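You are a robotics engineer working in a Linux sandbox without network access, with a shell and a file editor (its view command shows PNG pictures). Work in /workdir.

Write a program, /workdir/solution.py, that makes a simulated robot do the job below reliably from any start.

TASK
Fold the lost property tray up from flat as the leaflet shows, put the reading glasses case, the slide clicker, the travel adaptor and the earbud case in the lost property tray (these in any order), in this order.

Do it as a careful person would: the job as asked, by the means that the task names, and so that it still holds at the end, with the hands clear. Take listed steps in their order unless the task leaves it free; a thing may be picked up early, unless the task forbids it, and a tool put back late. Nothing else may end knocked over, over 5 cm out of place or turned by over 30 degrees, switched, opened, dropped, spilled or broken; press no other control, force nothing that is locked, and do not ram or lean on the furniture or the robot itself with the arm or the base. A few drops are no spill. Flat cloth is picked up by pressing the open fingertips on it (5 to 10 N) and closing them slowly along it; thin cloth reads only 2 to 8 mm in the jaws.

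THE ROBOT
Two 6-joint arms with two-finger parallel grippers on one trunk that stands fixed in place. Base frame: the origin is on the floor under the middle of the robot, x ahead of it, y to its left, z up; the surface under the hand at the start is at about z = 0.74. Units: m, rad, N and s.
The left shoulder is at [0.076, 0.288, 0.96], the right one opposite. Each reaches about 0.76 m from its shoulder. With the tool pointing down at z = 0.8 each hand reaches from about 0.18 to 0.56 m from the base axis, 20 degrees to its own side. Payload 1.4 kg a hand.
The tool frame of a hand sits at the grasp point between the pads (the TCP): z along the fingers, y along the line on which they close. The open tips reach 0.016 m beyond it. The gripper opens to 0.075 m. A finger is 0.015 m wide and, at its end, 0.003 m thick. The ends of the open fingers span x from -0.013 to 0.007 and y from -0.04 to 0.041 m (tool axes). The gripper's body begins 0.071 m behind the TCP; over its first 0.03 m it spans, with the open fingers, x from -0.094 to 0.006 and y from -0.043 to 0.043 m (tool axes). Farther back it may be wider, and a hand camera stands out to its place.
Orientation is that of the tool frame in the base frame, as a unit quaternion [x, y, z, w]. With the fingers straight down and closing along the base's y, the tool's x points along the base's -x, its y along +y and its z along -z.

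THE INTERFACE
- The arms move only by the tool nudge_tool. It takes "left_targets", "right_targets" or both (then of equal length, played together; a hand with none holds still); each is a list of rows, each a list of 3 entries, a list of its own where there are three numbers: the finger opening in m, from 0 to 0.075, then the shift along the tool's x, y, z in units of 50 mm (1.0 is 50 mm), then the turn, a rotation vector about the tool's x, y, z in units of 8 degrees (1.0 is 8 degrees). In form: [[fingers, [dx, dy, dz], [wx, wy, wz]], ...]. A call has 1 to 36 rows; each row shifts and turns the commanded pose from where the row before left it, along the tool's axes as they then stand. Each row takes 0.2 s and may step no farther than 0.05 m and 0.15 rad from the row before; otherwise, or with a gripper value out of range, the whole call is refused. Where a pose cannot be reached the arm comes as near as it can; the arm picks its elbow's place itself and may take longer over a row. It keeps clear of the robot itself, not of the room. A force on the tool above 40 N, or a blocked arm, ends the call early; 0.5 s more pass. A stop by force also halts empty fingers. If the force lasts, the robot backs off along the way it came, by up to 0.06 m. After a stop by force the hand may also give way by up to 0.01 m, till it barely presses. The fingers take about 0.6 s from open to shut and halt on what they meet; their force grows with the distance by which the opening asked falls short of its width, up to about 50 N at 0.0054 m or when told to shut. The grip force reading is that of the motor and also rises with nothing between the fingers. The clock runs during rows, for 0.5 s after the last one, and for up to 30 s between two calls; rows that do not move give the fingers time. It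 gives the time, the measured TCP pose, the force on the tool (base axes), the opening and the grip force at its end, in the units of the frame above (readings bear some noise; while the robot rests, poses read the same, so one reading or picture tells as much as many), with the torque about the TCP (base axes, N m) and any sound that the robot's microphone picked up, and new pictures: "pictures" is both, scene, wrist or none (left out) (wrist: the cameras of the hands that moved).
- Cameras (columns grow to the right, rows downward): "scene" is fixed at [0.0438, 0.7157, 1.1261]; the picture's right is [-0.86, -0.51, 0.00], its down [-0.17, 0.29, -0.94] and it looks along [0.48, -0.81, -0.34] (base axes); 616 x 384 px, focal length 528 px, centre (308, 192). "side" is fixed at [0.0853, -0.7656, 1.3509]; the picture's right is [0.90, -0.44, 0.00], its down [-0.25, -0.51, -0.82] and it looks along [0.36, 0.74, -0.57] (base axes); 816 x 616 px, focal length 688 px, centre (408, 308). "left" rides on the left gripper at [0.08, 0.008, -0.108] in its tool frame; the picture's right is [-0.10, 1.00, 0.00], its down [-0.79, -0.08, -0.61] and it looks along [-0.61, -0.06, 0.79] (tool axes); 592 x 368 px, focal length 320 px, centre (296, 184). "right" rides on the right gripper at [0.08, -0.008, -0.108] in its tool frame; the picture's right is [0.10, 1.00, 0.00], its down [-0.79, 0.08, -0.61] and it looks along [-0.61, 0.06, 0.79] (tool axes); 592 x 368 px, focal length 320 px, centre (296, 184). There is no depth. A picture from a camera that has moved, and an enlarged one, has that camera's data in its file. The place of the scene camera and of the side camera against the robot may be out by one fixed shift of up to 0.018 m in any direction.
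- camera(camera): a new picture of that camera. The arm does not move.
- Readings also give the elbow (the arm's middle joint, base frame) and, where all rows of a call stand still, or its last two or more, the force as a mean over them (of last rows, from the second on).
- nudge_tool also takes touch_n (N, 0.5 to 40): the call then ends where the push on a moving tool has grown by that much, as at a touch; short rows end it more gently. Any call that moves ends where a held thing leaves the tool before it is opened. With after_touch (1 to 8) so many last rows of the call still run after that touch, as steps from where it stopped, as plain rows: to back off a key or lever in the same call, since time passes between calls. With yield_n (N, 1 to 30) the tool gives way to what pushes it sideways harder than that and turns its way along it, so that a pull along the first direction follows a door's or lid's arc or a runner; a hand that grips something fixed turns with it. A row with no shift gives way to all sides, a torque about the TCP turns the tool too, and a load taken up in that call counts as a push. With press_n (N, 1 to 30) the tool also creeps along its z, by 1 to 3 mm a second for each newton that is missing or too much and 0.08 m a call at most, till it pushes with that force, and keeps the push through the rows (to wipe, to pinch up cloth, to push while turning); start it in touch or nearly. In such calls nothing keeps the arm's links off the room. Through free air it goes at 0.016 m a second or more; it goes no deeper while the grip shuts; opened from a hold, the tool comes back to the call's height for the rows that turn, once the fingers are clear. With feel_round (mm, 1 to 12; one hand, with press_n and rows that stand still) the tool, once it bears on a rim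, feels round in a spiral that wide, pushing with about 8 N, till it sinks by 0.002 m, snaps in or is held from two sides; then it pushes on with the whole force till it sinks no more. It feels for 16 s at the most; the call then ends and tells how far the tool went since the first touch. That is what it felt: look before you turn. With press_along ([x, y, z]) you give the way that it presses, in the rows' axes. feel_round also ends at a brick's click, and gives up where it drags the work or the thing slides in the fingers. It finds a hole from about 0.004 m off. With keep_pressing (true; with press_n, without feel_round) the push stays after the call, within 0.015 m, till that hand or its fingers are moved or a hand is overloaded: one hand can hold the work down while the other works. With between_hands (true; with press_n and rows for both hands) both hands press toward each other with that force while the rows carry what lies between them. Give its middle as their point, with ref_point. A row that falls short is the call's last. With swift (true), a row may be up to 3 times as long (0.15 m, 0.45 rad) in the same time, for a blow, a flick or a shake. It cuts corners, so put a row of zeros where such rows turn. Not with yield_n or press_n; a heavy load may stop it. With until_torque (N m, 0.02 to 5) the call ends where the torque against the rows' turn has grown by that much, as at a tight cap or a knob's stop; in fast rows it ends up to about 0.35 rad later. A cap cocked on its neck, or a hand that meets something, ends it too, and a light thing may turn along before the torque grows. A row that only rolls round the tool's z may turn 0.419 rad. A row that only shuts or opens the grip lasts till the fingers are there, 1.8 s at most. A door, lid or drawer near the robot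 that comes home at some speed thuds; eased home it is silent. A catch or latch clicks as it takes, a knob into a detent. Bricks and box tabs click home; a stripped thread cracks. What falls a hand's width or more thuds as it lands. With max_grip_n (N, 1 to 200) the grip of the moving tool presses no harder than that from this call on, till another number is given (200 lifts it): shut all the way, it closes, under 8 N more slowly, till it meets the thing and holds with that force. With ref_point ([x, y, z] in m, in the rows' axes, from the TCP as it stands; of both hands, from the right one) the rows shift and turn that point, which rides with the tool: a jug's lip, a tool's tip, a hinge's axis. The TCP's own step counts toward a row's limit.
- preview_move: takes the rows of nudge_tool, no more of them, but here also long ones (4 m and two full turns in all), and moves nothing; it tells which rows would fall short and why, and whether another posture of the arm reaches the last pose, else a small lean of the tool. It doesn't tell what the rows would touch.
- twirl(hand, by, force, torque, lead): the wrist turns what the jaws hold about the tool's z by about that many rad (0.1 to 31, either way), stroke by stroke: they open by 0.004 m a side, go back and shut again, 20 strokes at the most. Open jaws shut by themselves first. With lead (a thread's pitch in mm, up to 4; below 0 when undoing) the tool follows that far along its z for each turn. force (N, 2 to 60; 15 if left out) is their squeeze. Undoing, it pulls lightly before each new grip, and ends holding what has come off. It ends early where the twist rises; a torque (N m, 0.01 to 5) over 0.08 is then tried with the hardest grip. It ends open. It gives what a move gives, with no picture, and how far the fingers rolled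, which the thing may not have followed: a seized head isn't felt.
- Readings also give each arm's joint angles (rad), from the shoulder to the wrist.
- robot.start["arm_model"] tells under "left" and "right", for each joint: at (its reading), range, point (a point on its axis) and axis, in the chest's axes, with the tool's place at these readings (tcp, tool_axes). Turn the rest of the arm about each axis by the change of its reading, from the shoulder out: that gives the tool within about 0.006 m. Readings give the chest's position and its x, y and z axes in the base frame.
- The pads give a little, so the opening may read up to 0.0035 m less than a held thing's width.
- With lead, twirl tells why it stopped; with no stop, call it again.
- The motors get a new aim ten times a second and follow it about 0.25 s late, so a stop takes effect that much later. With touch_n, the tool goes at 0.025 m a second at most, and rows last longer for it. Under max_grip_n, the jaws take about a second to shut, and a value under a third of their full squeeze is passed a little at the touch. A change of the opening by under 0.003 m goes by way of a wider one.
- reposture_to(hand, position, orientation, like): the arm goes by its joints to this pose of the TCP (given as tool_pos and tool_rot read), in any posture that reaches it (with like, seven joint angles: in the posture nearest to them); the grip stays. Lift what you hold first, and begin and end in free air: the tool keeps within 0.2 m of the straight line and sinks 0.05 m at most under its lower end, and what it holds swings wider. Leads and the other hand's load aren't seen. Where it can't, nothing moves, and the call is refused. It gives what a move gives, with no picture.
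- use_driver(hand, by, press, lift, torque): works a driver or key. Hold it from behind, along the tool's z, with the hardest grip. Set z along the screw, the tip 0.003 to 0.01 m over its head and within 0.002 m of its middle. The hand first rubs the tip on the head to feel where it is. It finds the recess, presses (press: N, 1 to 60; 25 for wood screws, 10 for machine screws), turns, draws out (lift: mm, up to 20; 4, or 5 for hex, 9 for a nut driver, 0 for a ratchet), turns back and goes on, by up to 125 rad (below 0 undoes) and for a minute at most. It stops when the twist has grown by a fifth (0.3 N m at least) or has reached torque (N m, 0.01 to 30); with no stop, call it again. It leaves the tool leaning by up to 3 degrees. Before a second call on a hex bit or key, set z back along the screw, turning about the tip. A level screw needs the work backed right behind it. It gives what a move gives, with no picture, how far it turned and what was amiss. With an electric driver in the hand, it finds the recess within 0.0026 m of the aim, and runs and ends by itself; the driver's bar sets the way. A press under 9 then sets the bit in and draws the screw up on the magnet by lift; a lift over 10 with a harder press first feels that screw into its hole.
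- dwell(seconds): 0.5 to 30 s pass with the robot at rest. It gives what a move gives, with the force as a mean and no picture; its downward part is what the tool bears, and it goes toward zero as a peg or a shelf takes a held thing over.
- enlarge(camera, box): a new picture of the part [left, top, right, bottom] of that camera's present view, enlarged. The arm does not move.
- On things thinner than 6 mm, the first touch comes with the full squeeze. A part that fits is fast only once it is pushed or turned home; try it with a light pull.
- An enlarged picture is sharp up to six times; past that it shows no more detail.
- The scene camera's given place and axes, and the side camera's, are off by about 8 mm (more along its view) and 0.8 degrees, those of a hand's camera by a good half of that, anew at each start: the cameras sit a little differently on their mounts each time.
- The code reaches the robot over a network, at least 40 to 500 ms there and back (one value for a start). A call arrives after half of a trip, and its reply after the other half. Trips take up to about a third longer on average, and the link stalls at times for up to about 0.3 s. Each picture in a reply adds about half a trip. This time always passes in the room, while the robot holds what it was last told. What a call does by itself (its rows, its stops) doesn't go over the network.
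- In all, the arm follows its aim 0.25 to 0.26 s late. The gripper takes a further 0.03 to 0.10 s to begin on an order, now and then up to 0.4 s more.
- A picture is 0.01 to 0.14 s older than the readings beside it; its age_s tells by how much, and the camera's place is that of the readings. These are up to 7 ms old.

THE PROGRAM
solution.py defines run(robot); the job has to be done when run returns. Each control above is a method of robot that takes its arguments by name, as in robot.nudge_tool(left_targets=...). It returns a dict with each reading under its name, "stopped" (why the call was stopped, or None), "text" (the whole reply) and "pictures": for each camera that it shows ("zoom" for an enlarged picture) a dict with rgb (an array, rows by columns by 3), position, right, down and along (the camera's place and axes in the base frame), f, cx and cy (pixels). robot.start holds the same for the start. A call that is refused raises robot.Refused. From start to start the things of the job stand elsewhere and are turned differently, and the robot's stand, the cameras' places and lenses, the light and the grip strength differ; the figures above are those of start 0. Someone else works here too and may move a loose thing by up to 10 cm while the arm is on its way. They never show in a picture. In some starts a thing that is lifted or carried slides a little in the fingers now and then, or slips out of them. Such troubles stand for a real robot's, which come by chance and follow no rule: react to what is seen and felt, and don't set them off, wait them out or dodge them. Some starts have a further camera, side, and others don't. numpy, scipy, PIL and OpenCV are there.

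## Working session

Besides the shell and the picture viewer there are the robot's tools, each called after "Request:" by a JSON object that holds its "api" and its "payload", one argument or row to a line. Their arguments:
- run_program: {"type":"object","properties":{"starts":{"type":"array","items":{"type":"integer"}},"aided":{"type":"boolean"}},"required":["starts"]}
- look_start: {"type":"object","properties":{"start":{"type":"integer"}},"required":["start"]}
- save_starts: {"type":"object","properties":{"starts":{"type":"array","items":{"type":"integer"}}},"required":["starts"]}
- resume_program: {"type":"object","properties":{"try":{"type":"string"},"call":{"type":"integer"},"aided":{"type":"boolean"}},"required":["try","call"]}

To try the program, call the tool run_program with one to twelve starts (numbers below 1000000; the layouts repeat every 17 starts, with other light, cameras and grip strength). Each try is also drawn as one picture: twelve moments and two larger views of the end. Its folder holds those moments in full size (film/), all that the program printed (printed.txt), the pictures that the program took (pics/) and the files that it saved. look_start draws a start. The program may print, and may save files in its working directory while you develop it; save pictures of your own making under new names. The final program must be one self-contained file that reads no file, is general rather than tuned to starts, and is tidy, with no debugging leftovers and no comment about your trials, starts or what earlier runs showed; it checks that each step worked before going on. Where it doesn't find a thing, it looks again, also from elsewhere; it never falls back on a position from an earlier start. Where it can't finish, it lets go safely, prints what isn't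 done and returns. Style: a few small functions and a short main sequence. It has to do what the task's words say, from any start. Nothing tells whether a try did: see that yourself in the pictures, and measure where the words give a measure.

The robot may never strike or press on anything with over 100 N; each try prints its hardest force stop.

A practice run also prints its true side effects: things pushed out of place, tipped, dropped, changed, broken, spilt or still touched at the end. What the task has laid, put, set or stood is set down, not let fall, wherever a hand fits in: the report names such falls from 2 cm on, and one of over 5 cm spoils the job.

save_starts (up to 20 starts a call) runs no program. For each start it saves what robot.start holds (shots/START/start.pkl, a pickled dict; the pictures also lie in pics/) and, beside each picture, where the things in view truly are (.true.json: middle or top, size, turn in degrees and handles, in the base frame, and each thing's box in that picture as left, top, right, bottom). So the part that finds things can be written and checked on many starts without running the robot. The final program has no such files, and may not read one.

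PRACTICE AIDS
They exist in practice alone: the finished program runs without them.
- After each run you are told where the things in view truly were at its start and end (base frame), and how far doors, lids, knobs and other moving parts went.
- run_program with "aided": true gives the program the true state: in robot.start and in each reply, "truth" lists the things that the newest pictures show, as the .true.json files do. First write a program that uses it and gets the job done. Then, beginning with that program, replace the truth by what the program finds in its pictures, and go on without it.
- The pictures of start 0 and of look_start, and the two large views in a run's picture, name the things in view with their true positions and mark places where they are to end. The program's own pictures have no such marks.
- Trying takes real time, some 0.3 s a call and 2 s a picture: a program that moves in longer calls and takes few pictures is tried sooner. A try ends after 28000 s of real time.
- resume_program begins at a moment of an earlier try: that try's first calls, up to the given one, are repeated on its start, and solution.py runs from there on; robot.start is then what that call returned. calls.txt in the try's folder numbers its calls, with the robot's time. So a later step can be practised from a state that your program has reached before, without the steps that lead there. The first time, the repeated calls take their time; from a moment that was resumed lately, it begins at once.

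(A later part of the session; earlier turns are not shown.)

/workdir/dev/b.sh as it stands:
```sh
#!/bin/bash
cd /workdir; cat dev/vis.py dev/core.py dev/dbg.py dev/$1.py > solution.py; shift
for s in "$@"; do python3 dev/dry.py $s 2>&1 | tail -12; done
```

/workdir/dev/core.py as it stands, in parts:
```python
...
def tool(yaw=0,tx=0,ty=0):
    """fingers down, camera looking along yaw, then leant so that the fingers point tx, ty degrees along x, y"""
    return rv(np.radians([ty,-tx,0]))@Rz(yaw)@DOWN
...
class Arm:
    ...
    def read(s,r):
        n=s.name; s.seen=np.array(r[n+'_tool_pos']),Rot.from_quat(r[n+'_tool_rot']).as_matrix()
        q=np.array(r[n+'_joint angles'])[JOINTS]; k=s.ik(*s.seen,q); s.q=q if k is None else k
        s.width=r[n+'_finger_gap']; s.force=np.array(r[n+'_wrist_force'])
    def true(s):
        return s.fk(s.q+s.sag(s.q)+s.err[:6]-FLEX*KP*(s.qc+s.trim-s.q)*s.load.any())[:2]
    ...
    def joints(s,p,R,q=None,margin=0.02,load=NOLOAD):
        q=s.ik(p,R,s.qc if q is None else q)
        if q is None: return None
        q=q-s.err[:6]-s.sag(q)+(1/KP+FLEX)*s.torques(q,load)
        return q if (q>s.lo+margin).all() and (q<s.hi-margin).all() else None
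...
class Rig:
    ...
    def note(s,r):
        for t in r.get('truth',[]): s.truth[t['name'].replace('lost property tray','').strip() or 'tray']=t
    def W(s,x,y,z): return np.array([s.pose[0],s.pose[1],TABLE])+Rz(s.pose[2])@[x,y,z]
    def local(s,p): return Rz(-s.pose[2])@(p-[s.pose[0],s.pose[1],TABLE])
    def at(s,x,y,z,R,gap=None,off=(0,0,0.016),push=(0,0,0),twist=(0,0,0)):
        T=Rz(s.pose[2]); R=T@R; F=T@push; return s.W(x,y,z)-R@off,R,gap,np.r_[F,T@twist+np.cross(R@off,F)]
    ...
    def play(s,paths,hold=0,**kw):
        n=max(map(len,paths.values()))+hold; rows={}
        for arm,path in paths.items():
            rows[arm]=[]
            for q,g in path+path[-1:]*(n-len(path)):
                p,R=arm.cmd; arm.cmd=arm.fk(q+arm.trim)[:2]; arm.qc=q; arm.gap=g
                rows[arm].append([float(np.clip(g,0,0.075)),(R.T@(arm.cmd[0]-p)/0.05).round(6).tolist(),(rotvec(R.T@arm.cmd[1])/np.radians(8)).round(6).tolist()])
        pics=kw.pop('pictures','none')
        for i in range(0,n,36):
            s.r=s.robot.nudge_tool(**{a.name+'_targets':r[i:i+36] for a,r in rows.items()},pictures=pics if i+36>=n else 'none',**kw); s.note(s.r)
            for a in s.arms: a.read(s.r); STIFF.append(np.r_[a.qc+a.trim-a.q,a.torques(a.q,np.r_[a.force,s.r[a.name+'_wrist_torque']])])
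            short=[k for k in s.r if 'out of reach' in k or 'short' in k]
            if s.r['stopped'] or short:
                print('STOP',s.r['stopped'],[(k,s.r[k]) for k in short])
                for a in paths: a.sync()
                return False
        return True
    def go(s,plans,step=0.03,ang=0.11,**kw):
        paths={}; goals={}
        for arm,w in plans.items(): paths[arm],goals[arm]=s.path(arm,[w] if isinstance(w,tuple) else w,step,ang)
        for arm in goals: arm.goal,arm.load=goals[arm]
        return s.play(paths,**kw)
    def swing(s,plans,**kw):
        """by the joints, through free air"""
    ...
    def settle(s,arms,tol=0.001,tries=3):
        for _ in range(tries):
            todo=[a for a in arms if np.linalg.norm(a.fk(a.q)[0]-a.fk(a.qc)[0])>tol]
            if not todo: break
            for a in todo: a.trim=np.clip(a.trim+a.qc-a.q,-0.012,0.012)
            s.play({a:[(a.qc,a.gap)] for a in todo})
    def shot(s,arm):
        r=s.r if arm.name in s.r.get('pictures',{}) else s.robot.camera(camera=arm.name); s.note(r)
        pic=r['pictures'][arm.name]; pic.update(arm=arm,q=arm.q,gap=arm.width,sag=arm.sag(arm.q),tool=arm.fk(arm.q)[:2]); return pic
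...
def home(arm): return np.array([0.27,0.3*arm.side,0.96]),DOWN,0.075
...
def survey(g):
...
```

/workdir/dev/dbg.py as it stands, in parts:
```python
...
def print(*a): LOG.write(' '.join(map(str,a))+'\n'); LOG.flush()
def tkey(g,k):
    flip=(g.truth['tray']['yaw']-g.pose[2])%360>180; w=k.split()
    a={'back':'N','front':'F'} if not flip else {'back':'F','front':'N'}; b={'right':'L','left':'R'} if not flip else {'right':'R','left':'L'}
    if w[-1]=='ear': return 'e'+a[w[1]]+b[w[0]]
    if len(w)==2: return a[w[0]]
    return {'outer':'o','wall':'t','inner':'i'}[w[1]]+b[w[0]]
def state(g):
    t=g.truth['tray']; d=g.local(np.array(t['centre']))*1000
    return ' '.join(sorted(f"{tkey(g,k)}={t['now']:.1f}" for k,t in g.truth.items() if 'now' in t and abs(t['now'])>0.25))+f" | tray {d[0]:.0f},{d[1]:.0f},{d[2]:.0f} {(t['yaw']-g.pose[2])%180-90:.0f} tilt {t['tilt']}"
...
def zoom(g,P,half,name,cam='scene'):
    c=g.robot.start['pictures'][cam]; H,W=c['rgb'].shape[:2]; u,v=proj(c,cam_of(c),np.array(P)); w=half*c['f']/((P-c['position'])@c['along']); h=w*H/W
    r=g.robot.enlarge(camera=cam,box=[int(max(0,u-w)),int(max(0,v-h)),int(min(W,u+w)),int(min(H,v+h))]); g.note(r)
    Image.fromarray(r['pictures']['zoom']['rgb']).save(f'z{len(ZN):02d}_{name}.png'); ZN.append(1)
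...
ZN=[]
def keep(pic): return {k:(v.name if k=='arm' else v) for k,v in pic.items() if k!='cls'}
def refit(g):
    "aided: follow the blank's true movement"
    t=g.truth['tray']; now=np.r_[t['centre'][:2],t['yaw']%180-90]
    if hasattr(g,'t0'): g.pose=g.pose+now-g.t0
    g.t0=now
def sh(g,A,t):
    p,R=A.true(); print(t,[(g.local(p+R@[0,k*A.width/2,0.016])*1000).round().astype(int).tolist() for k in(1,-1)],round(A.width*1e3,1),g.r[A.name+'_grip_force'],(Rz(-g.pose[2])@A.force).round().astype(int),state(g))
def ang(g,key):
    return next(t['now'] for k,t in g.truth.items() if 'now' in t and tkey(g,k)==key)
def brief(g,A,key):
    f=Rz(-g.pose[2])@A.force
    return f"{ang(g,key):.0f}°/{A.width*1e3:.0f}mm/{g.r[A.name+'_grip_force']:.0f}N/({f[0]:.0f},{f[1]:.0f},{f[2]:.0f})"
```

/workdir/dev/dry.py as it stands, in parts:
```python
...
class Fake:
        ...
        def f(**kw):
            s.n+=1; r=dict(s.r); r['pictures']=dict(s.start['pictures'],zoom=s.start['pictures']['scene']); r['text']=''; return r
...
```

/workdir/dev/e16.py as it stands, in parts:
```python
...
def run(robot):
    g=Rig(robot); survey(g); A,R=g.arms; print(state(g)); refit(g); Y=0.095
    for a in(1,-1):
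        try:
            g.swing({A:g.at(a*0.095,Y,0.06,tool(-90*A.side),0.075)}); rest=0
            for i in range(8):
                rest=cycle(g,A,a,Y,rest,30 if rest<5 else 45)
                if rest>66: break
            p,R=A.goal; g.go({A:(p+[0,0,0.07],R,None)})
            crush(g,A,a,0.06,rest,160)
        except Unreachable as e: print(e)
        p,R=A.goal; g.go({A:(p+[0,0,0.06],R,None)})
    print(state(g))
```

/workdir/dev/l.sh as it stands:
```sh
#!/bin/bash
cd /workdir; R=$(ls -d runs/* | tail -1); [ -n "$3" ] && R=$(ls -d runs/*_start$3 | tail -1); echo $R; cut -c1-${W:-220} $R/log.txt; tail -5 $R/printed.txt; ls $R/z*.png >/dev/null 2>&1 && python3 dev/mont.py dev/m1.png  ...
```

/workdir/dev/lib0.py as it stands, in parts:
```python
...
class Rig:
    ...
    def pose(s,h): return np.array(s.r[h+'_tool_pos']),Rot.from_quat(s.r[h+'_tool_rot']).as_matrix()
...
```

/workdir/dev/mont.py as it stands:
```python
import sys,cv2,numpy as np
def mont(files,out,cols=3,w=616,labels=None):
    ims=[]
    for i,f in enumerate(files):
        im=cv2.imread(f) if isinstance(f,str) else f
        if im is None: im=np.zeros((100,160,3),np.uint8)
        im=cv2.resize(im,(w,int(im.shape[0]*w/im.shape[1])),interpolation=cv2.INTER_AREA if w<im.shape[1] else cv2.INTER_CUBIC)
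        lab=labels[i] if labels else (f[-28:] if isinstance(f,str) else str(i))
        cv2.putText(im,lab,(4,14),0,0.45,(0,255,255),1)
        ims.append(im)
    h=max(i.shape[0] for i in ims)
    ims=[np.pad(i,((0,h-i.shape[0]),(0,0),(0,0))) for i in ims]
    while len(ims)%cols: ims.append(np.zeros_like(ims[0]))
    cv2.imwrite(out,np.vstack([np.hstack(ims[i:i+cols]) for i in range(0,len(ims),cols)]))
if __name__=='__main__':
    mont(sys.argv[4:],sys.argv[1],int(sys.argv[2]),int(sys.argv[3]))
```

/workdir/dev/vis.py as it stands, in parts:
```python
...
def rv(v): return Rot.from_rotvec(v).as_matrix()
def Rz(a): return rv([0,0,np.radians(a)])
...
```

View /workdir/runs/024_start4/film.png

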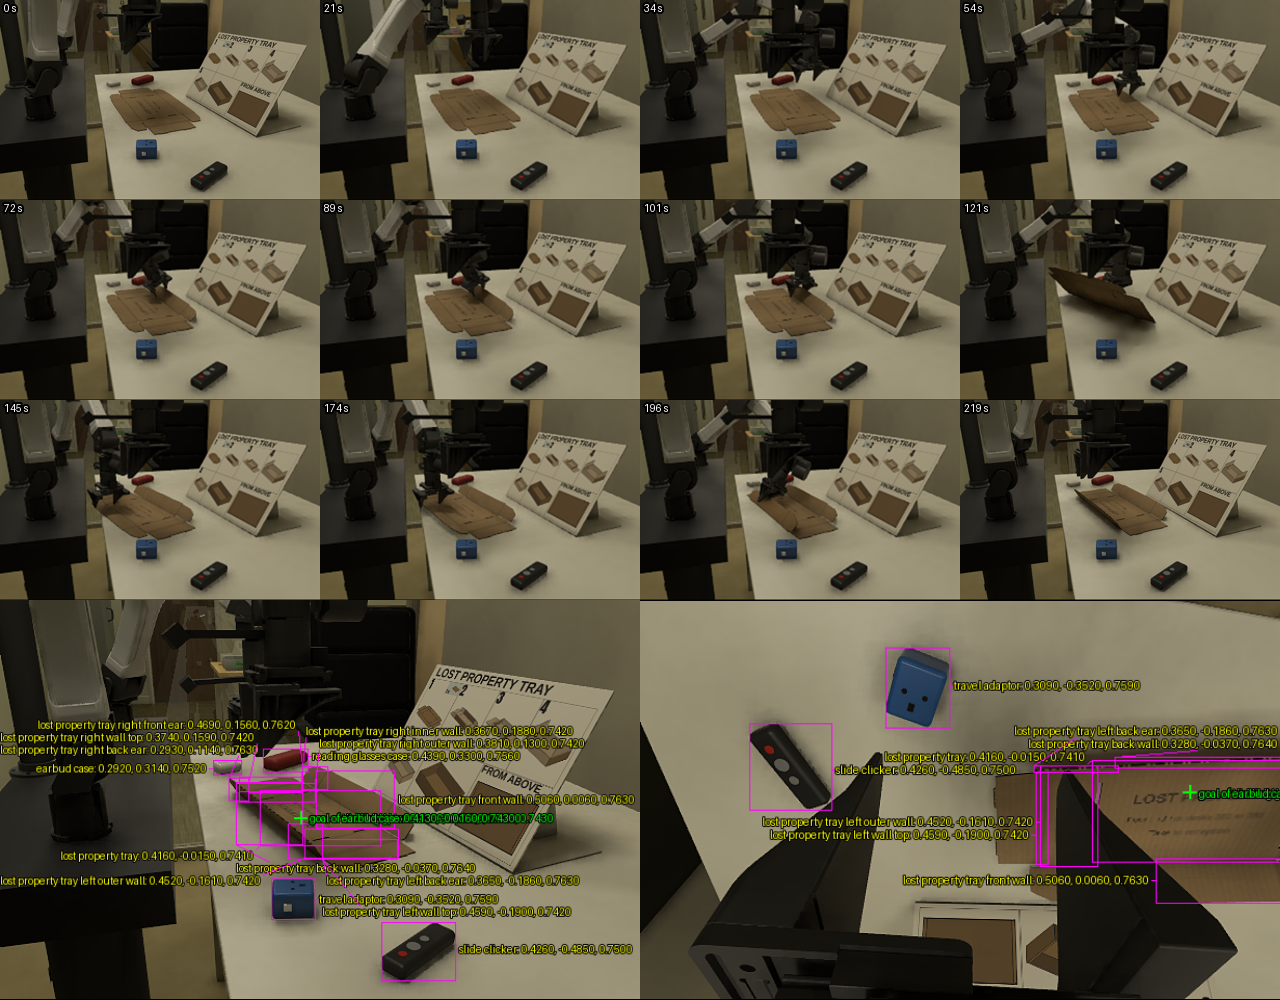

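```bash
cd /workdir && python3 - <<'E'
s=open('dev/core.py').read()
s=s.replace("""            if s.r['stopped'] or short:""","""            for k in s.r:
                if 'sound' in k or 'heard' in k: print('SOUND',k,s.r[k])
            if s.r['stopped'] or short:""")
open('dev/core.py','w').write(s)
E
cat >> dev/dbg.py <<'E'
SHOTS=[]
def peek(g,A,tag):
    "aided stand-in for the camera: keeps the picture and the truth"
    pic=g.shot(A); refit(g); k=keep(pic); k.update(tag=tag,err=A.err,pose=g.pose.copy(),ang={tkey(g,n):t['now'] for n,t in g.truth.items() if 'now' in t}); SHOTS.append(k)
    pickle.dump(SHOTS,open('shots.pkl','wb'))
E
cat > dev/e17.py <<'E'
sin=lambda a:np.sin(np.radians(a)); cos=lambda a:np.cos(np.radians(a))
def rise(g,A,dz,**kw): g.go({A:(A.goal[0]+[0,0,dz],A.goal[1],None)},**kw)
def cycle(g,A,a,Y,rest,S=15,N=26,inw=3):
    yaw=-90*A.side; sg=-np.sign(tool(yaw)[0,1]*a); key='F' if a>0 else 'N'; d=min(0.069-0.053*cos(rest),0.03); r0=-2.4 if rest<5 else -1
    def P(z,rho,gap,w=None,down=0,M=0,inw=0,d=d):
        return g.at(a*(0.0765-d),Y,z,tool(yaw,a*rho),gap,(0,sg*(gap if w is None else w)/2,0.016),(-a*inw,0,-down),(0,-a*M,0))
    def width(rho):
        h=0.053*sin(rest)+d*sin(max(rho,0)); return d*cos(rho)+(np.sqrt(0.053**2-h*h) if h<0.043 and rest<40 else 0.003)
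    g.go({A:P(0.1,10,0.075,d=0.04)},hold=2,pictures='wrist',max_grip_n=S); peek(g,A,'wall')
    g.go({A:[P(0.06,r0,0.075),P(0.011,r0,0.075)]},hold=1); g.settle([A]); L=[]
    if rest<5:
        g.go({A:P(0.003,r0,0.075,down=10,M=-0.7)}); g.go({A:P(0.003,r0,0.04,width(0),12,-0.7)},hold=6)
    else:
        g.go({A:P(0.003,r0,0.075,down=N-4)}); g.go({A:P(0.003,r0,0.0,width(0),N,0,2)},hold=5)
    L.append(brief(g,A,key)); shut=0.04 if rest<5 else 0
    for rs in((3,8,15),(22,30),(37,42))[:2 if rest<5 else 3]:
        g.go({A:[P(0.003,r,shut,width(r),N,min(0.3,0.1+0.012*r),inw) for r in rs]},ang=0.06); L.append(brief(g,A,key))
        if rest<5 and A.width<0.045 or A.width<0.02: break
    w=A.width
    if w<0.02 and rest>10:
        top=60 if a>0 else 52
        while top>30 and A.joints(*P(0.003,top,0,d=0)[:2],load=P(0.003,top,0,0,14,0.7,d=0)[3]) is None: top-=2
        g.go({A:P(0.003,rs[-1],0,0.002,16,0.6,d=0.003)},hold=2,max_grip_n=200); L.append(brief(g,A,key))
        g.go({A:P(0.004,top,0,0.002,14,0.7,d=0.003)},hold=1); L.append(f'top {top} '+brief(g,A,key))
        g.go({A:[P(0.003,10,0,0.002,8,0.2,d=0.002),P(0.003,-8,0,0.002,4,d=0.002)]}); g.go({A:P(0.01,-5,0.05,d=0.02)},hold=2); rise(g,A,0.06)
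    else: g.go({A:[P(0.003,max(rs[-1]-15,0),0.075,w,N-8),P(0.003,10,0.075,down=10),P(0.003,0,0.075,down=4),P(0.06,0,0.075)]},ang=0.13)
    refit(g); print(key,f'd={d*1e3:.0f}',' '.join(L),'->',ang(g,key),g.pose); return ang(g,key)
def hold(g,B,x,y,n=18,f=(0,0)):
    H=lambda z,n=0,f=(0,0):g.at(x,y,z,tool(0,5,-12*B.side),0.004,push=(*f,-n))
    g.swing({B:H(0.1)}); g.go({B:[H(0.012),H(0.003,n,f)]},step=0.02); sh(g,B,'hold'); return H
def ear(g,A,a,top=150):
    b=A.side; key='e'+('F' if a>0 else 'N')+('L' if b>0 else 'R'); w=ang(g,key[1]); l=0.055
    def P(phi,gap,z=0.03,out=0,yaw=None):
        yaw=b*(90-phi) if a<0 else -b*(90-phi)
        return g.at(a*(0.0765+out-l*sin(phi)),b*(0.12+l*cos(phi)),z,tool(np.clip(yaw*b,-100,78)*b),gap,twist=(0,0,0))
    out=0.038*cos(w)/sin(w)
    g.swing({A:P(0,0.05,0.12,out)},hold=1,pictures='wrist'); peek(g,A,'ear')
    g.go({A:P(0,0.05,0.03,out)},hold=1); g.go({A:P(8,0,0.03,out/2)},hold=4); L=[brief(g,A,key)]
    for ps in((25,45,65,85),(105,120,135,top)): g.go({A:[P(p,0) for p in ps]},ang=0.13); L.append(brief(g,A,key))
    g.go({A:[P(p,0) for p in(130,110,88)]},ang=0.13); g.go({A:P(88,0.03,0.03,out/2)},hold=1); g.go({A:P(88,0.03,0.11)})
    print(key,' '.join(L),'->',state(g)); refit(g)
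def end(g,A):
    b=A.side; ks=[k+('L' if b>0 else 'R') for k in'oti']
    def P(u,z,F=(0,0),roll=0,twist=0,lean=0,gap=0,x=0,M=0):
        R=rv(np.radians([-b*lean,0,0]))@Rz(b*twist)@tool(0,roll)
        return g.at(0,b*(0.1233+u),z,R,gap,(x,-b*(gap/2+0.003),0.016),(0,-b*F[0],-F[1]),(b*M,0,0))
    def S(t,x=0):
        p,R=A.true(); q=g.local(p+R@[x,-b*(A.width/2+0.003),0.016])*1e3; f=Rz(-g.pose[2])@A.force
        print(t,f'u={b*q[1]-123.3:.0f} z={q[2]:.0f} gap={A.width*1e3:.1f} F=({-b*f[1]:.0f},{f[2]:.0f})',[round(ang(g,k)) for k in ks],state(g).split('|')[1])
    heel=dict(x=-0.007,twist=-8)
    g.swing({A:P(0.1,0.12)},hold=1,pictures='wrist'); peek(g,A,'end')
    g.go({A:P(0.119,0.01,roll=-3,**heel)},hold=1); g.settle([A])
    g.go({A:P(0.119,0,(0,2),-3,**heel)},step=0.005)
    g.go({A:P(0.11,0,(3,0.5),-3,**heel)},step=0.005,hold=1); S('push')
    g.go({A:P(0.11,0.011,(3,-0.5),-3,**heel)},step=0.004); S('lift')
    g.go({A:P(0.11,0.012,(3,-0.5),35,**heel)}); S('roll',0.006)
    g.go({A:P(0.11,0.005,(2.5,-0.5),35,8,25,x=0.006)}); S('swap',0.006)
    g.go({A:[P(0.104,0.022,(2,-0.7),25,4,28,x=0.006),P(0.09,0.045,(2,-0.7),10,0,28,x=0.006)]},step=0.012); S('up',0.006)
    for w in(P(0.068,0.066,(2.2,-0.5),lean=25),P(0.04,0.079,(2.5,0),lean=22),P(0.01,0.085,(3.3,0.7),lean=20,gap=0.075),P(-0.02,0.08,(3.8,2.5),lean=18,gap=0.075),
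             P(-0.036,0.062,(3,5),lean=15,gap=0.075),P(-0.038,0.047,(2,6),lean=10,gap=0.075),P(-0.038,0.04,(3,6),lean=8,gap=0.045),P(-0.033,0.022,(3,5),lean=3,gap=0.035)):
        g.go({A:w},step=0.015,hold=1); S(' ')
    zoom(g,g.W(0,0.12*b,0.04),0.17,'rolled','side' if b<0 else 'scene')
    g.go({A:P(-0.011,0.016,(1,4),gap=0.0,M=0.3)},hold=5,max_grip_n=18); S('pinch')
    g.go({A:P(-0.011,0.012,(0,14),lean=-4,gap=0.0,M=0.3)},hold=2); S('press')
    g.go({A:P(-0.025,0.02,gap=0.04)},hold=2,max_grip_n=200); S('open'); g.go({A:P(-0.025,0.12,gap=0.04)},hold=1,pictures='wrist'); peek(g,A,'locked'); print(state(g))
    zoom(g,g.W(0,0.12*b,0.04),0.17,'done','side' if b<0 else 'scene')
def run(robot):
    g=Rig(robot); survey(g); L,R=g.arms; print(state(g)); refit(g); A=L if g.pose[1]+0.003*g.pose[2]>0 else R; Y=0.095*A.side
    for a in(-1,1):
        g.swing({A:g.at(a*0.08,Y,0.1,tool(-90*A.side),0.075)}); rest=0
        for i in range(8):
            rest=cycle(g,A,a,Y,rest)
            if rest>64: break
    g.swing({A:home(A)})
    for A,B in((L,R),(R,L)):
        H=hold(g,B,0,0.11 if A is L and 0 else B.side*(0.11 if A is L else 0.16))
        for a in(-1,1):
            try: ear(g,A,a)
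            except Unreachable as e: print(e)
        g.go({B:H(0.1)}); g.swing({a:home(a) for a in g.arms})
    zoom(g,g.W(0,0,0.04),0.25,'ears','side')
    for A,B in((L,R),(R,L)):
        H=hold(g,B,0,0.06*B.side,18,(0,2*A.side))
        try: end(g,A)
        except Unreachable as e: print(e)
        g.go({B:H(0.1)}); g.swing({a:home(a) for a in g.arms})
E
sed -i 's/^def ang(g,key):/def ang(g,key):\n    if key not in [tkey(g,k) for k,t in g.truth.items() if "now" in t]: return 0/' dev/dbg.py
sed -i 's/w=ang(g,key\[1\]); l=0.055/w=max(ang(g,key[1]),50); l=0.055/' dev/e17.py
dev/b.sh e17 4; grep -i reach /tmp/dry/log.txt
```

```text
dry done
```

```bash
cd /workdir && python3 - <<'E'
s=open('dev/e17.py').read()
s=s.replace("    for a in(-1,1):\n        g.swing({A:g.at(a*0.08","    for a in(1,-1):\n        g.swing({A:g.at(a*0.08")
open('dev/e17.py','w').write(s)
E
dev/b.sh e17
```

```text
(no output)
```

Request:
{"api": "run_program", "payload": {
  "starts": [4],
  "aided": true
}}

```text
start 4: the program ran to its end; ended at 418 s after 247 calls; force stops 1, the hardest at 40 N; side effects: none; picture: runs/025_start4/film.png
truly, at the start (base frame, m): lost property tray middle [0.401, -0.001, 0.741], turned 97.0 degrees; reading glasses case middle [0.439, 0.33, 0.756], turned -54.0 degrees; lost property tray inside top [0.397, -0.002, 0.743], turned 97.0 degrees; slide clicker middle [0.426, -0.485, 0.75], turned 120.0 degrees; travel adaptor middle [0.309, -0.352, 0.759], turned -102.0 degrees; earbud case middle [0.292, 0.314, 0.752], turned 23.0 degrees; lost property tray right back ear middle [0.282, 0.14, 0.741], turned to 0.0 degrees (shut 90.0, open 0.0); lost property tray right outer wall middle [0.384, 0.148, 0.741], turned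 to 0.0 degrees (shut 90.0, open 0.0); lost property tray right wall top middle [0.38, 0.177, 0.741], turned to 0.0 degrees (shut 90.0, open 0.0); lost property tray right inner wall middle [0.377, 0.207, 0.741], turned to 0.0 degrees (shut 90.0, open 0.0); lost property tray back wall middle [0.299, -0.013, 0.741], turned to 0.0 degrees (shut 90.0, open 0.0); lost property tray right front ear middle [0.485, 0.164, 0.741], turned to 0.0 degrees (shut 90.0, open 0.0); lost property tray left back ear middle [0.318, -0.166, 0.741], turned to 0.0 degrees (shut 90.0, open 0.0); lost property tray front wall middle [0.504, 0.011, 0.741], turned to 0.0 degrees (shut 90.0, open 0.0); lost property tray left wall top middle [0.422, -0.18, 0.741], turned to 0.0 degrees (shut 90.0, open 0.0); lost property tray left outer wall middle [0.419, -0.15, 0.741], turned to 0.0 degrees (shut 90.0, open 0.0)
truly, at the end (base frame, m): lost property tray middle [0.377, -0.006, 0.741], turned 100.0 degrees; reading glasses case middle [0.439, 0.33, 0.756], turned -54.0 degrees; lost property tray inside top [0.373, -0.007, 0.743], turned 100.0 degrees; slide clicker middle [0.426, -0.485, 0.75], turned 120.0 degrees; travel adaptor middle [0.309, -0.352, 0.759], turned -102.0 degrees; earbud case middle [0.292, 0.314, 0.752], turned 23.0 degrees; lost property tray right inner wall middle [0.342, 0.2, 0.742], turned to 0.4 degrees (shut 90.0, open 0.0); lost property tray left back ear middle [0.303, -0.175, 0.742], turned to 0.5 degrees (shut 90.0, open 0.0); lost property tray right wall top middle [0.347, 0.171, 0.742], turned to 0.1 degrees (shut 90.0, open 0.0); lost property tray left inner wall middle [0.413, -0.212, 0.743], turned to 0.6 degrees (shut 90.0, open 0.0); lost property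 tray right outer wall middle [0.352, 0.142, 0.742], turned to 0.0 degrees (shut 90.0, open 0.0); lost property tray right back ear middle [0.251, 0.129, 0.742], turned to 0.1 degrees (shut 90.0, open 0.0); lost property tray right front ear middle [0.404, 0.131, 0.773], turned to 72.2 degrees (shut 90.0, open 0.0); lost property tray left wall top middle [0.408, -0.183, 0.742], turned to 0.4 degrees (shut 90.0, open 0.0); lost property tray left outer wall middle [0.403, -0.154, 0.742], turned to 0.4 degrees (shut 90.0, open 0.0); lost property tray left front ear middle [0.447, -0.124, 0.773], turned to 76.6 degrees (shut 90.0, open 0.0)
truly, parts that move: lost property tray right back ear turns from 90 (shut) to 0 (open) degrees: 0 at the start, 0 to 0.2 on the way, 0.1 at the end; lost property tray right outer wall turns from 90 (shut) to 0 (open) degrees: 0 at the start, -3.3 to 1.5 on the way, 0 at the end; lost property tray right wall top turns from 90 (shut) to 0 (open) degrees: 0 at the start, -1 to 1.1 on the way, 0.1 at the end; lost property tray right inner wall turns from 90 (shut) to 0 (open) degrees: 0 at the start, 0 to 1.9 on the way, 0.4 at the end; lost property tray back wall turns from 90 (shut) to 0 (open) degrees: 0 at the start, 0 to 0.9 on the way, 0.1 at the end; lost property tray right front ear turns from 90 (shut) to 0 (open) degrees: 0 at the start, -23.8 to 140.6 on the way, 72.2 at the end; lost property tray left back ear turns from 90 (shut) to 0 (open) degrees: 0 at the start, 0 to 0.6 on the way, 0.5 at the end; lost property tray front wall turns from 90 (shut) to 0 (open) degrees: 0 at the start, 0 to 145.2 on the way, 78 at the end
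```

```bash
cd /workdir && W=200 dev/l.sh 3 500
```

```text
runs/025_start4
coarse [0.41 0.   6.  ]
CAL [ 0.3935 -0.0023  6.836 ] 1314 1632 0.17 [2, 2] [(array([ 0.4, -0.6, -0.5,  2. ,  1.2,  1.4]), array([-0.3,  0.4, -2. ])), (array([ 1.2, -0.9, -0.3,  1.2,  2.5, -1.5]), array([-1.2, -2.6,  2.4]))]
 | tray 8,0,1 0 tilt 0
F d=16 0°/53mm/9N/(8,-3,12) 18°/52mm/14N/(6,-3,28) 33°/52mm/10N/(6,-3,27) -> 11.3 [ 0.3935 -0.0023  6.836 ]
STOP stopped in row 4 (left hand): the force on the tool passed its limit at 40 N (the readings are from after the stop); the commanded pose is now the measured one []
F d=17 11°/64mm/17N/(3,-1,27) 30°/62mm/15N/(5,-2,29) 48°/58mm/9N/(4,-3,26) 21°/53mm/0N/(2,0,2) -> 21.4 [ 0.3905 -0.0043  6.836 ]
F d=20 -0°/54mm/8N/(3,-4,30) 10°/25mm/0N/(6,-5,29) 10°/0mm/28N/(0,-1,29) 10°/0mm/28N/(-3,-1,22) top 60 10°/0mm/28N/(-0,0,18) -> 10.5 [0.4035 0.0027 5.836 ]
F d=17 11°/71mm/13N/(5,-0,31) 31°/69mm/9N/(7,-2,30) 51°/64mm/10N/(7,-1,30) 59°/54mm/7N/(2,4,29) -> 28.7 [ 0.3985 -0.0003  6.836 ]
F d=23 29°/70mm/15N/(3,-2,30) 58°/60mm/9N/(7,-3,29) 97°/38mm/0N/(-1,1,32) 134°/15mm/6N/(1,-2,27) 132°/2mm/60N/(-5,4,22) top 60 145°/3mm/60N/(0,-2,20) -> 77.6 [ 0.4045 -0.0013  6.836 ]
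N d=16 0°/61mm/13N/(-3,1,15) 0°/40mm/0N/(-2,0,28) -> 0.1 [ 0.3945 -0.0063  7.836 ]
N d=16 0°/62mm/11N/(-2,1,15) 1°/40mm/0N/(2,-2,29) -> 0.9 [ 0.3925 -0.0063  7.836 ]
N d=16 1°/61mm/13N/(-4,-1,17) 0°/43mm/0N/(3,-2,30) -> 0.5 [ 0.3905 -0.0063  7.836 ]
N d=16 0°/61mm/11N/(-1,-0,15) 0°/41mm/0N/(1,-0,28) -> 0.1 [ 0.3885 -0.0063  7.836 ]
N d=16 0°/62mm/14N/(-2,0,16) 0°/40mm/0N/(-1,1,28) -> 0.1 [ 0.3855 -0.0063  7.836 ]
N d=16 0°/61mm/10N/(-2,-1,17) 0°/40mm/0N/(-1,3,27) -> 0.1 [ 0.3835 -0.0063  7.836 ]
N d=16 0°/62mm/13N/(-2,-1,16) 0°/41mm/0N/(2,-2,27) -> 0.1 [ 0.3815 -0.0063  7.836 ]
N d=16 0°/61mm/14N/(-2,1,17) 0°/40mm/0N/(1,0,29) -> 0.1 [ 0.3795 -0.0063  7.836 ]
hold [[-6, -114, 6], [-6, -116, 6]] 2.7 0.0 [-1 -1 21] F=77.1 eFL=-7.9 eFR=-7.9 eNR=0.3 | tray 8,0,1 0 tilt 0
eNL 0°/27mm/0N/(2,-0,4) 0°/0mm/0N/(-5,5,1) 0°/0mm/0N/(-3,6,1) -> F=77.1 eFL=-7.9 eFR=-7.8 eNR=0.3 | tray 8,0,1 0 tilt 0
eFL 11°/15mm/0N/(-6,5,0) 82°/2mm/16N/(8,-5,-4) 141°/3mm/20N/(4,-3,-1) -> F=76.8 eFL=72.3 eFR=-7.8 eNR=0.6 oR=0.7 | tray 3,2,2 2 tilt 0
hold [[-16, 179, 3], [-16, 175, 4]] 4.6 0.1 [ 0  5 30] F=76.8 eFL=72.1 eFR=-7.8 eNR=0.4 iL=1.1 oR=0.7 tL=-0.8 | tray 6,-3,2 -1 tilt 0
eNR 0°/0mm/46N/(-1,1,0) 0°/0mm/46N/(-3,-1,0) 0°/0mm/46N/(-6,-5,1) -> F=76.8 eFL=72.1 eFR=-7.8 eNR=0.3 iL=1.1 tL=-0.8 | tray 8,0,2 0 tilt 0
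eFR 8°/2mm/60N/(1,-1,2) 85°/2mm/60N/(5,1,1) 150°/2mm/60N/(8,2,0) -> F=78.0 eFL=72.1 eFR=76.7 eNR=0.6 iL=1.2 oR=0.6 tL=-1.0 | tray 9,-0,2 1 tilt 0
hold [[-4, -61, 7], [-4, -64, 6]] 3.1 0.0 [ 4  1 20] F=77.9 eFL=72.0 eFR=76.7 eNR=0.6 iL=1.0 oL=0.7 oR=0.6 tL=-1.0 | tray 7,0,1 0 tilt 0
push u=127 z=0 gap=0.0 F=(-7,7) [1, -1, 1]  tray 8,1,1 0 tilt 0
lift u=114 z=1 gap=0.0 F=(-2,-1) [1, -1, 1]  tray 8,1,1 0 tilt 0
roll u=113 z=3 gap=0.0 F=(-4,16) [0, 0, 1]  tray 7,1,1 0 tilt 0
swap u=114 z=4 gap=0.0 F=(-11,27) [0, 0, 1]  tray 7,1,1 0 tilt 0
up u=89 z=41 gap=0.0 F=(0,2) [0, 0, 0]  tray 8,-0,1 0 tilt 0
  u=63 z=59 gap=0.0 F=(-1,1) [0, 0, 0]  tray 8,1,1 0 tilt 0
  u=34 z=69 gap=0.0 F=(-1,-1) [0, 0, 0]  tray 8,1,1 0 tilt 0
  u=2 z=80 gap=75.0 F=(-1,-2) [0, 0, 0]  tray 8,1,1 0 tilt 0
  u=-26 z=71 gap=75.0 F=(-1,0) [0, 0, 0]  tray 8,1,1 0 tilt 0
  u=-33 z=42 gap=75.0 F=(1,-0) [0, 0, 0]  tray 8,1,1 0 tilt 0
  u=-31 z=24 gap=75.0 F=(1,-2) [0, 0, 0]  tray 8,1,1 0 tilt 0
  u=-44 z=19 gap=56.7 F=(1,1) [0, 0, 0]  tray 8,1,1 0 tilt 0
  u=-37 z=7 gap=39.0 F=(2,-1) [0, 0, 0]  tray 8,1,1 0 tilt 0
pinch u=-8 z=3 gap=1.1 F=(-5,5) [0, 0, 0]  tray 8,1,1 0 tilt 0
press u=-11 z=4 gap=1.4 F=(-3,16) [0, 0, 0]  tray 8,1,1 0 tilt 0
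open u=-15 z=5 gap=39.6 F=(1,-2) [0, 0, 0]  tray 8,1,1 0 tilt 0
F=76.9 eFL=72.2 eFR=76.6 eNR=0.5 iL=0.5 oR=0.5 | tray 8,-0,1 0 tilt 0
hold [[-19, 67, 5], [-19, 64, 6]] 4.0 0.1 [-2  4 28] F=76.9 eFL=72.2 eFR=76.6 eNR=0.5 iL=0.5 oR=0.5 | tray 5,-1,1 0 tilt 0
push u=110 z=0 gap=0.0 F=(-3,1) [0, 0, 0]  tray 8,-0,1 0 tilt 0
lift u=109 z=7 gap=0.0 F=(-3,-4) [2, 1, 1]  tray 8,-0,1 0 tilt 0
roll u=109 z=4 gap=0.0 F=(-2,1) [1, 1, 1]  tray 8,-0,1 0 tilt 0
swap u=110 z=3 gap=0.0 F=(1,2) [0, 0, 1]  tray 8,-0,1 0 tilt 0
up u=81 z=51 gap=0.0 F=(1,1) [0, 0, 1]  tray 8,-0,1 0 tilt 0
  u=59 z=70 gap=0.0 F=(1,0) [0, 0, 1]  tray 8,-0,1 0 tilt 0
  u=30 z=79 gap=0.0 F=(-1,-1) [0, 0, 1]  tray 8,-0,1 0 tilt 0
  u=-3 z=90 gap=75.2 F=(-1,1) [0, 0, 1]  tray 8,-0,1 0 tilt 0
  u=-32 z=79 gap=75.2 F=(-0,0) [0, 0, 1]  tray 8,-0,1 0 tilt 0
  u=-40 z=52 gap=75.2 F=(-1,2) [0, 0, 1]  tray 8,-0,1 0 tilt 0
  u=-37 z=33 gap=75.2 F=(-1,0) [0, 0, 1]  tray 8,-0,1 0 tilt 0
  u=-46 z=28 gap=45.1 F=(-0,1) [0, 0, 1]  tray 8,-0,1 0 tilt 0
  u=-44 z=15 gap=34.8 F=(-1,0) [0, 0, 1]  tray 8,-0,1 0 tilt 0
pinch u=-12 z=6 gap=8.9 F=(1,-3) [0, 0, 1]  tray 8,-0,1 0 tilt 0
press u=-12 z=4 gap=2.1 F=(-2,13) [0, 0, 1]  tray 8,-0,1 0 tilt 0
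open u=-22 z=13 gap=40.0 F=(0,-1) [0, 0, 1]  tray 8,-0,1 0 tilt 0
F=78.0 eFL=72.2 eFR=76.7 eNR=0.5 iL=0.4 iR=0.6 oR=0.4 tR=0.4 | tray 8,-0,1 0 tilt 0
```

```bash
cd /workdir && cat >> dev/dbg.py <<'E'
def tipzoom(g,A,name):
    r=g.robot.enlarge(camera=A.name,box=[166,60,426,222]); g.note(r)
    Image.fromarray(r['pictures']['zoom']['rgb']).save(f'z{len(ZN):02d}_{name}.png'); ZN.append(1)
E
cat > dev/e18.py <<'E'
sin=lambda a:np.sin(np.radians(a)); cos=lambda a:np.cos(np.radians(a))
def run(robot):
    g=Rig(robot); survey(g); A,R=g.arms; print(state(g)); refit(g); Y=0.095; a=-1; key='N'; d=0.016
    yaw=-90*A.side; sg=-np.sign(tool(yaw)[0,1]*a)
    def P(z,rho,gap,w=None,down=0,M=0,inw=0):
        return g.at(a*(0.0765-d),Y,z,tool(yaw,a*rho),gap,(0,sg*(gap if w is None else w)/2,0.016),(-a*inw,0,-down),(0,-a*M,0))
    def S(t):
        p,R=A.true(); tips=[(g.local(p+R@[0,k*A.width/2,0.016])*1e3)[[0,2]].round(1).tolist() for k in(-sg,sg)]
        print(t,tips,brief(g,A,key),np.round(g.r[A.name+'_wrist_torque'],2),state(g).split('|')[1])
    g.swing({A:P(0.06,-2.4,0.075)},max_grip_n=15)
    for i,(r0,M0,N0) in enumerate(((-2.4,-0.7,10),(-6,-0.5,6),(-2.4,-1.2,16))):
        g.go({A:P(0.013,r0,0.075)},hold=1); g.settle([A]); S('above')
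        g.go({A:P(0.003+0.075*sin(-2.4-r0),r0,0.075,down=N0,M=M0)}); S('down')
        if i==0: tipzoom(g,A,'down'); zoom(g,g.W(-0.1,Y,0.01),0.07,'down')
        g.go({A:P(0.003+0.069*sin(-2.4-r0),r0,0.04,0.069,N0+2,M0)},hold=6); S('closed')
        tipzoom(g,A,'closed'); zoom(g,g.W(-0.1,Y,0.01),0.07,'closed'); w=A.width
        for r,N,M in((-2.4,22,-0.5),(-2.4,24,0),(1,24,0.1),(5,24,0.15),(9,24,0.2)):
            g.go({A:P(0.003,r,0.04,w,N,M,3)},hold=1); S(f' {r}')
            if A.width<0.045: break
        g.go({A:[P(0.003,-2.4,0.075,down=3),P(0.02,-2.4,0.075)]},hold=1); refit(g)
E
dev/b.sh e18 4
```

```text
dry done
```

Request:
{"api": "run_program", "payload": {
  "starts": [4],
  "aided": true
}}

```text
start 4: the program ran to its end; ended at 76 s after 52 calls; force stops 0; side effects: none; picture: runs/026_start4/film.png
truly, at the start (base frame, m): lost property tray middle [0.401, -0.001, 0.741], turned 97.0 degrees; reading glasses case middle [0.439, 0.33, 0.756], turned -54.0 degrees; lost property tray inside top [0.397, -0.002, 0.743], turned 97.0 degrees; slide clicker middle [0.426, -0.485, 0.75], turned 120.0 degrees; travel adaptor middle [0.309, -0.352, 0.759], turned -102.0 degrees; earbud case middle [0.292, 0.314, 0.752], turned 23.0 degrees; lost property tray right back ear middle [0.282, 0.14, 0.741], turned to 0.0 degrees (shut 90.0, open 0.0); lost property tray right outer wall middle [0.384, 0.148, 0.741], turned to 0.0 degrees (shut 90.0, open 0.0); lost property tray right wall top middle [0.38, 0.177, 0.741], turned to 0.0 degrees (shut 90.0, open 0.0); lost property tray right inner wall middle [0.377, 0.207, 0.741], turned to 0.0 degrees (shut 90.0, open 0.0); lost property tray back wall middle [0.299, -0.013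, 0.741], turned to 0.0 degrees (shut 90.0, open 0.0); lost property tray right front ear middle [0.485, 0.164, 0.741], turned to 0.0 degrees (shut 90.0, open 0.0); lost property tray left back ear middle [0.318, -0.166, 0.741], turned to 0.0 degrees (shut 90.0, open 0.0); lost property tray front wall middle [0.504, 0.011, 0.741], turned to 0.0 degrees (shut 90.0, open 0.0); lost property tray left wall top middle [0.422, -0.18, 0.741], turned to 0.0 degrees (shut 90.0, open 0.0); lost property tray left outer wall middle [0.419, -0.15, 0.741], turned to 0.0 degrees (shut 90.0, open 0.0)
truly, at the end (base frame, m): lost property tray middle [0.432, -0.001, 0.741], turned 95.0 degrees; reading glasses case middle [0.439, 0.33, 0.756], turned -54.0 degrees; lost property tray inside top [0.428, -0.001, 0.743], turned 95.0 degrees; slide clicker middle [0.426, -0.485, 0.75], turned 120.0 degrees; travel adaptor middle [0.309, -0.352, 0.759], turned -102.0 degrees; earbud case middle [0.292, 0.314, 0.752], turned 23.0 degrees; lost property tray right back ear middle [0.318, 0.144, 0.742], turned to 0.1 degrees (shut 90.0, open 0.0); lost property tray right outer wall middle [0.419, 0.148, 0.742], turned to 0.1 degrees (shut 90.0, open 0.0); lost property tray back wall middle [0.329, -0.01, 0.742], turned to 0.0 degrees (shut 90.0, open 0.0); lost property tray right wall top middle [0.417, 0.178, 0.742], turned to -0.0 degrees (shut 90.0, open 0.0); lost property tray right inner wall middle [0.414, 0.207, 0.742], turned to -0.0 degrees (shut 90.0, open 0.0); lost property tray right front ear middle [0.52, 0.161, 0.742], turned to 0.0 degrees (shut 90.0, open 0.0); lost property tray front wall middle [0.535, 0.008, 0.742], turned to 0.0 degrees (shut 90.0, open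 0.0); lost property tray left back ear middle [0.344, -0.163, 0.742], turned to 0.3 degrees (shut 90.0, open 0.0); lost property tray left outer wall middle [0.445, -0.15, 0.742], turned to 0.1 degrees (shut 90.0, open 0.0); lost property tray left inner wall middle [0.45, -0.209, 0.742], turned to -0.0 degrees (shut 90.0, open 0.0)
truly, parts that move: lost property tray right back ear turns from 90 (shut) to 0 (open) degrees: 0 at the start, 0 to 0.1 on the way, 0.1 at the end; lost property tray right outer wall turns from 90 (shut) to 0 (open) degrees: 0 at the start, 0 to 0.2 on the way, 0.1 at the end; lost property tray right wall top turns from 90 (shut) to 0 (open) degrees: 0 at the start, 0 to 0 on the way, -0 at the end; lost property tray right inner wall turns from 90 (shut) to 0 (open) degrees: 0 at the start, 0 to 0 on the way, -0 at the end; lost property tray back wall turns from 90 (shut) to 0 (open) degrees: 0 at the start, 0 to 10.4 on the way, 0 at the end; lost property tray right front ear turns from 90 (shut) to 0 (open) degrees: 0 at the start, 0 to 0.1 on the way, 0 at the end; lost property tray left back ear turns from 90 (shut) to 0 (open) degrees: 0 at the start, 0 to 0.3 on the way, 0.3 at the end; lost property tray front wall turns from 90 (shut) to 0 (open) degrees: 0 at the start, 0 to 0 on the way, 0 at the end
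```

```bash
cd /workdir && W=200 dev/l.sh 2 640
```

```text
runs/026_start4
coarse [0.41 0.   6.  ]
CAL [ 0.3931 -0.0022  6.8364] 1308 1635 0.18 [2, 2] [(array([ 0.5, -0.6, -0.5,  2. ,  1.2,  1.5]), array([-0.3,  0.4, -2. ])), (array([ 1.2, -0.9, -0.3,  1.2,  2.5, -1.5]), array([-1.3, -2.4,  2.4]))]
 | tray 8,0,1 0 tilt 0
above [[-135.0, 10.5], [-60.2, 13.6]] 0°/75mm/0N/(4,-6,-1) [-0.03  0.17  0.06]  tray 8,0,1 0 tilt 0
down [[-137.1, 4.0], [-62.4, 7.3]] 0°/75mm/0N/(-3,5,16) [-0.06  0.1  -0.08]  tray 8,0,1 0 tilt 0
closed [[-134.1, 4.3], [-66.1, 7.5]] 0°/68mm/11N/(-4,-1,16) [ 0.12 -0.37  0.  ]  tray 8,0,1 0 tilt 0
 -2.4 [[-133.9, 5.1], [-65.9, 8.3]] 0°/68mm/12N/(-9,0,27) [ 0.17 -0.69  0.02]  tray 8,0,1 0 tilt 0
 -2.4 [[-132.5, 5.2], [-64.5, 8.5]] 1°/68mm/12N/(-6,-2,29) [ 0.23 -0.93  0.09]  tray 8,0,1 0 tilt 0
 1 [[-132.5, 8.7], [-64.4, 7.9]] 5°/68mm/10N/(-5,0,30) [ 0.33 -1.01  0.01]  tray 8,0,1 0 tilt 0
 5 [[-132.2, 13.7], [-64.8, 7.8]] 10°/68mm/9N/(-6,-1,28) [ 0.37 -1.03  0.07]  tray 8,0,1 0 tilt 0
 9 [[-107.0, 12.4], [-66.8, 7.2]] 0°/41mm/0N/(-3,4,27) [ 0.07 -0.4  -0.06]  tray 7,-1,1 0 tilt 0
above [[-134.8, 4.5], [-60.2, 12.6]] 0°/75mm/0N/(-2,6,1) [ 0.06  0.01 -0.09]  tray 8,0,1 0 tilt 0
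down [[-133.6, 4.4], [-59.2, 12.9]] -0°/75mm/0N/(3,-5,7) [0.06 0.53 0.01]  tray 9,-1,2 -1 tilt 0
closed [[-127.5, 4.2], [-83.8, 7.2]] 0°/44mm/5N/(-3,-2,10) [0.05 0.   0.01]  tray 13,-1,2 -1 tilt 0
 -2.4 [[-109.2, 5.2], [-67.2, 7.4]] 0°/42mm/8N/(-8,2,25) [ 0.25 -0.68 -0.01]  tray 31,-4,2 -2 tilt 0
above [[-135.3, 9.8], [-60.4, 12.4]] 0°/75mm/0N/(-2,1,0) [ 0.01 -0.01  0.05]  tray 8,0,1 0 tilt 0
down [[-135.6, 3.8], [-61.0, 7.1]] 0°/75mm/0N/(-6,4,20) [-0.1  -0.31 -0.09]  tray 8,0,1 0 tilt 0
closed [[-133.9, 4.0], [-62.4, 7.3]] 0°/72mm/14N/(-5,1,22) [ 0.01 -0.34 -0.06]  tray 7,1,1 0 tilt 0
 -2.4 [[-133.4, 4.2], [-62.0, 7.6]] 0°/72mm/14N/(-5,0,25) [ 0.15 -0.73 -0.01]  tray 8,0,1 0 tilt 0
 -2.4 [[-131.6, 3.8], [-60.3, 7.8]] 0°/72mm/13N/(-4,-2,28) [ 0.26 -0.97  0.04]  tray 8,0,1 0 tilt 0
 1 [[-131.6, 7.5], [-60.3, 7.5]] 5°/71mm/13N/(-4,-0,26) [ 0.23 -0.97  0.  ]  tray 8,0,1 0 tilt 0
 5 [[-131.7, 12.7], [-60.7, 7.3]] 10°/71mm/11N/(-6,0,28) [ 0.23 -1.15 -0.06]  tray 8,0,1 0 tilt 0
 9 [[-110.6, 13.1], [-62.5, 6.9]] 0°/48mm/0N/(-0,-3,25) [ 0.39 -0.46 -0.09]  tray 6,1,1 0 tilt 0
```

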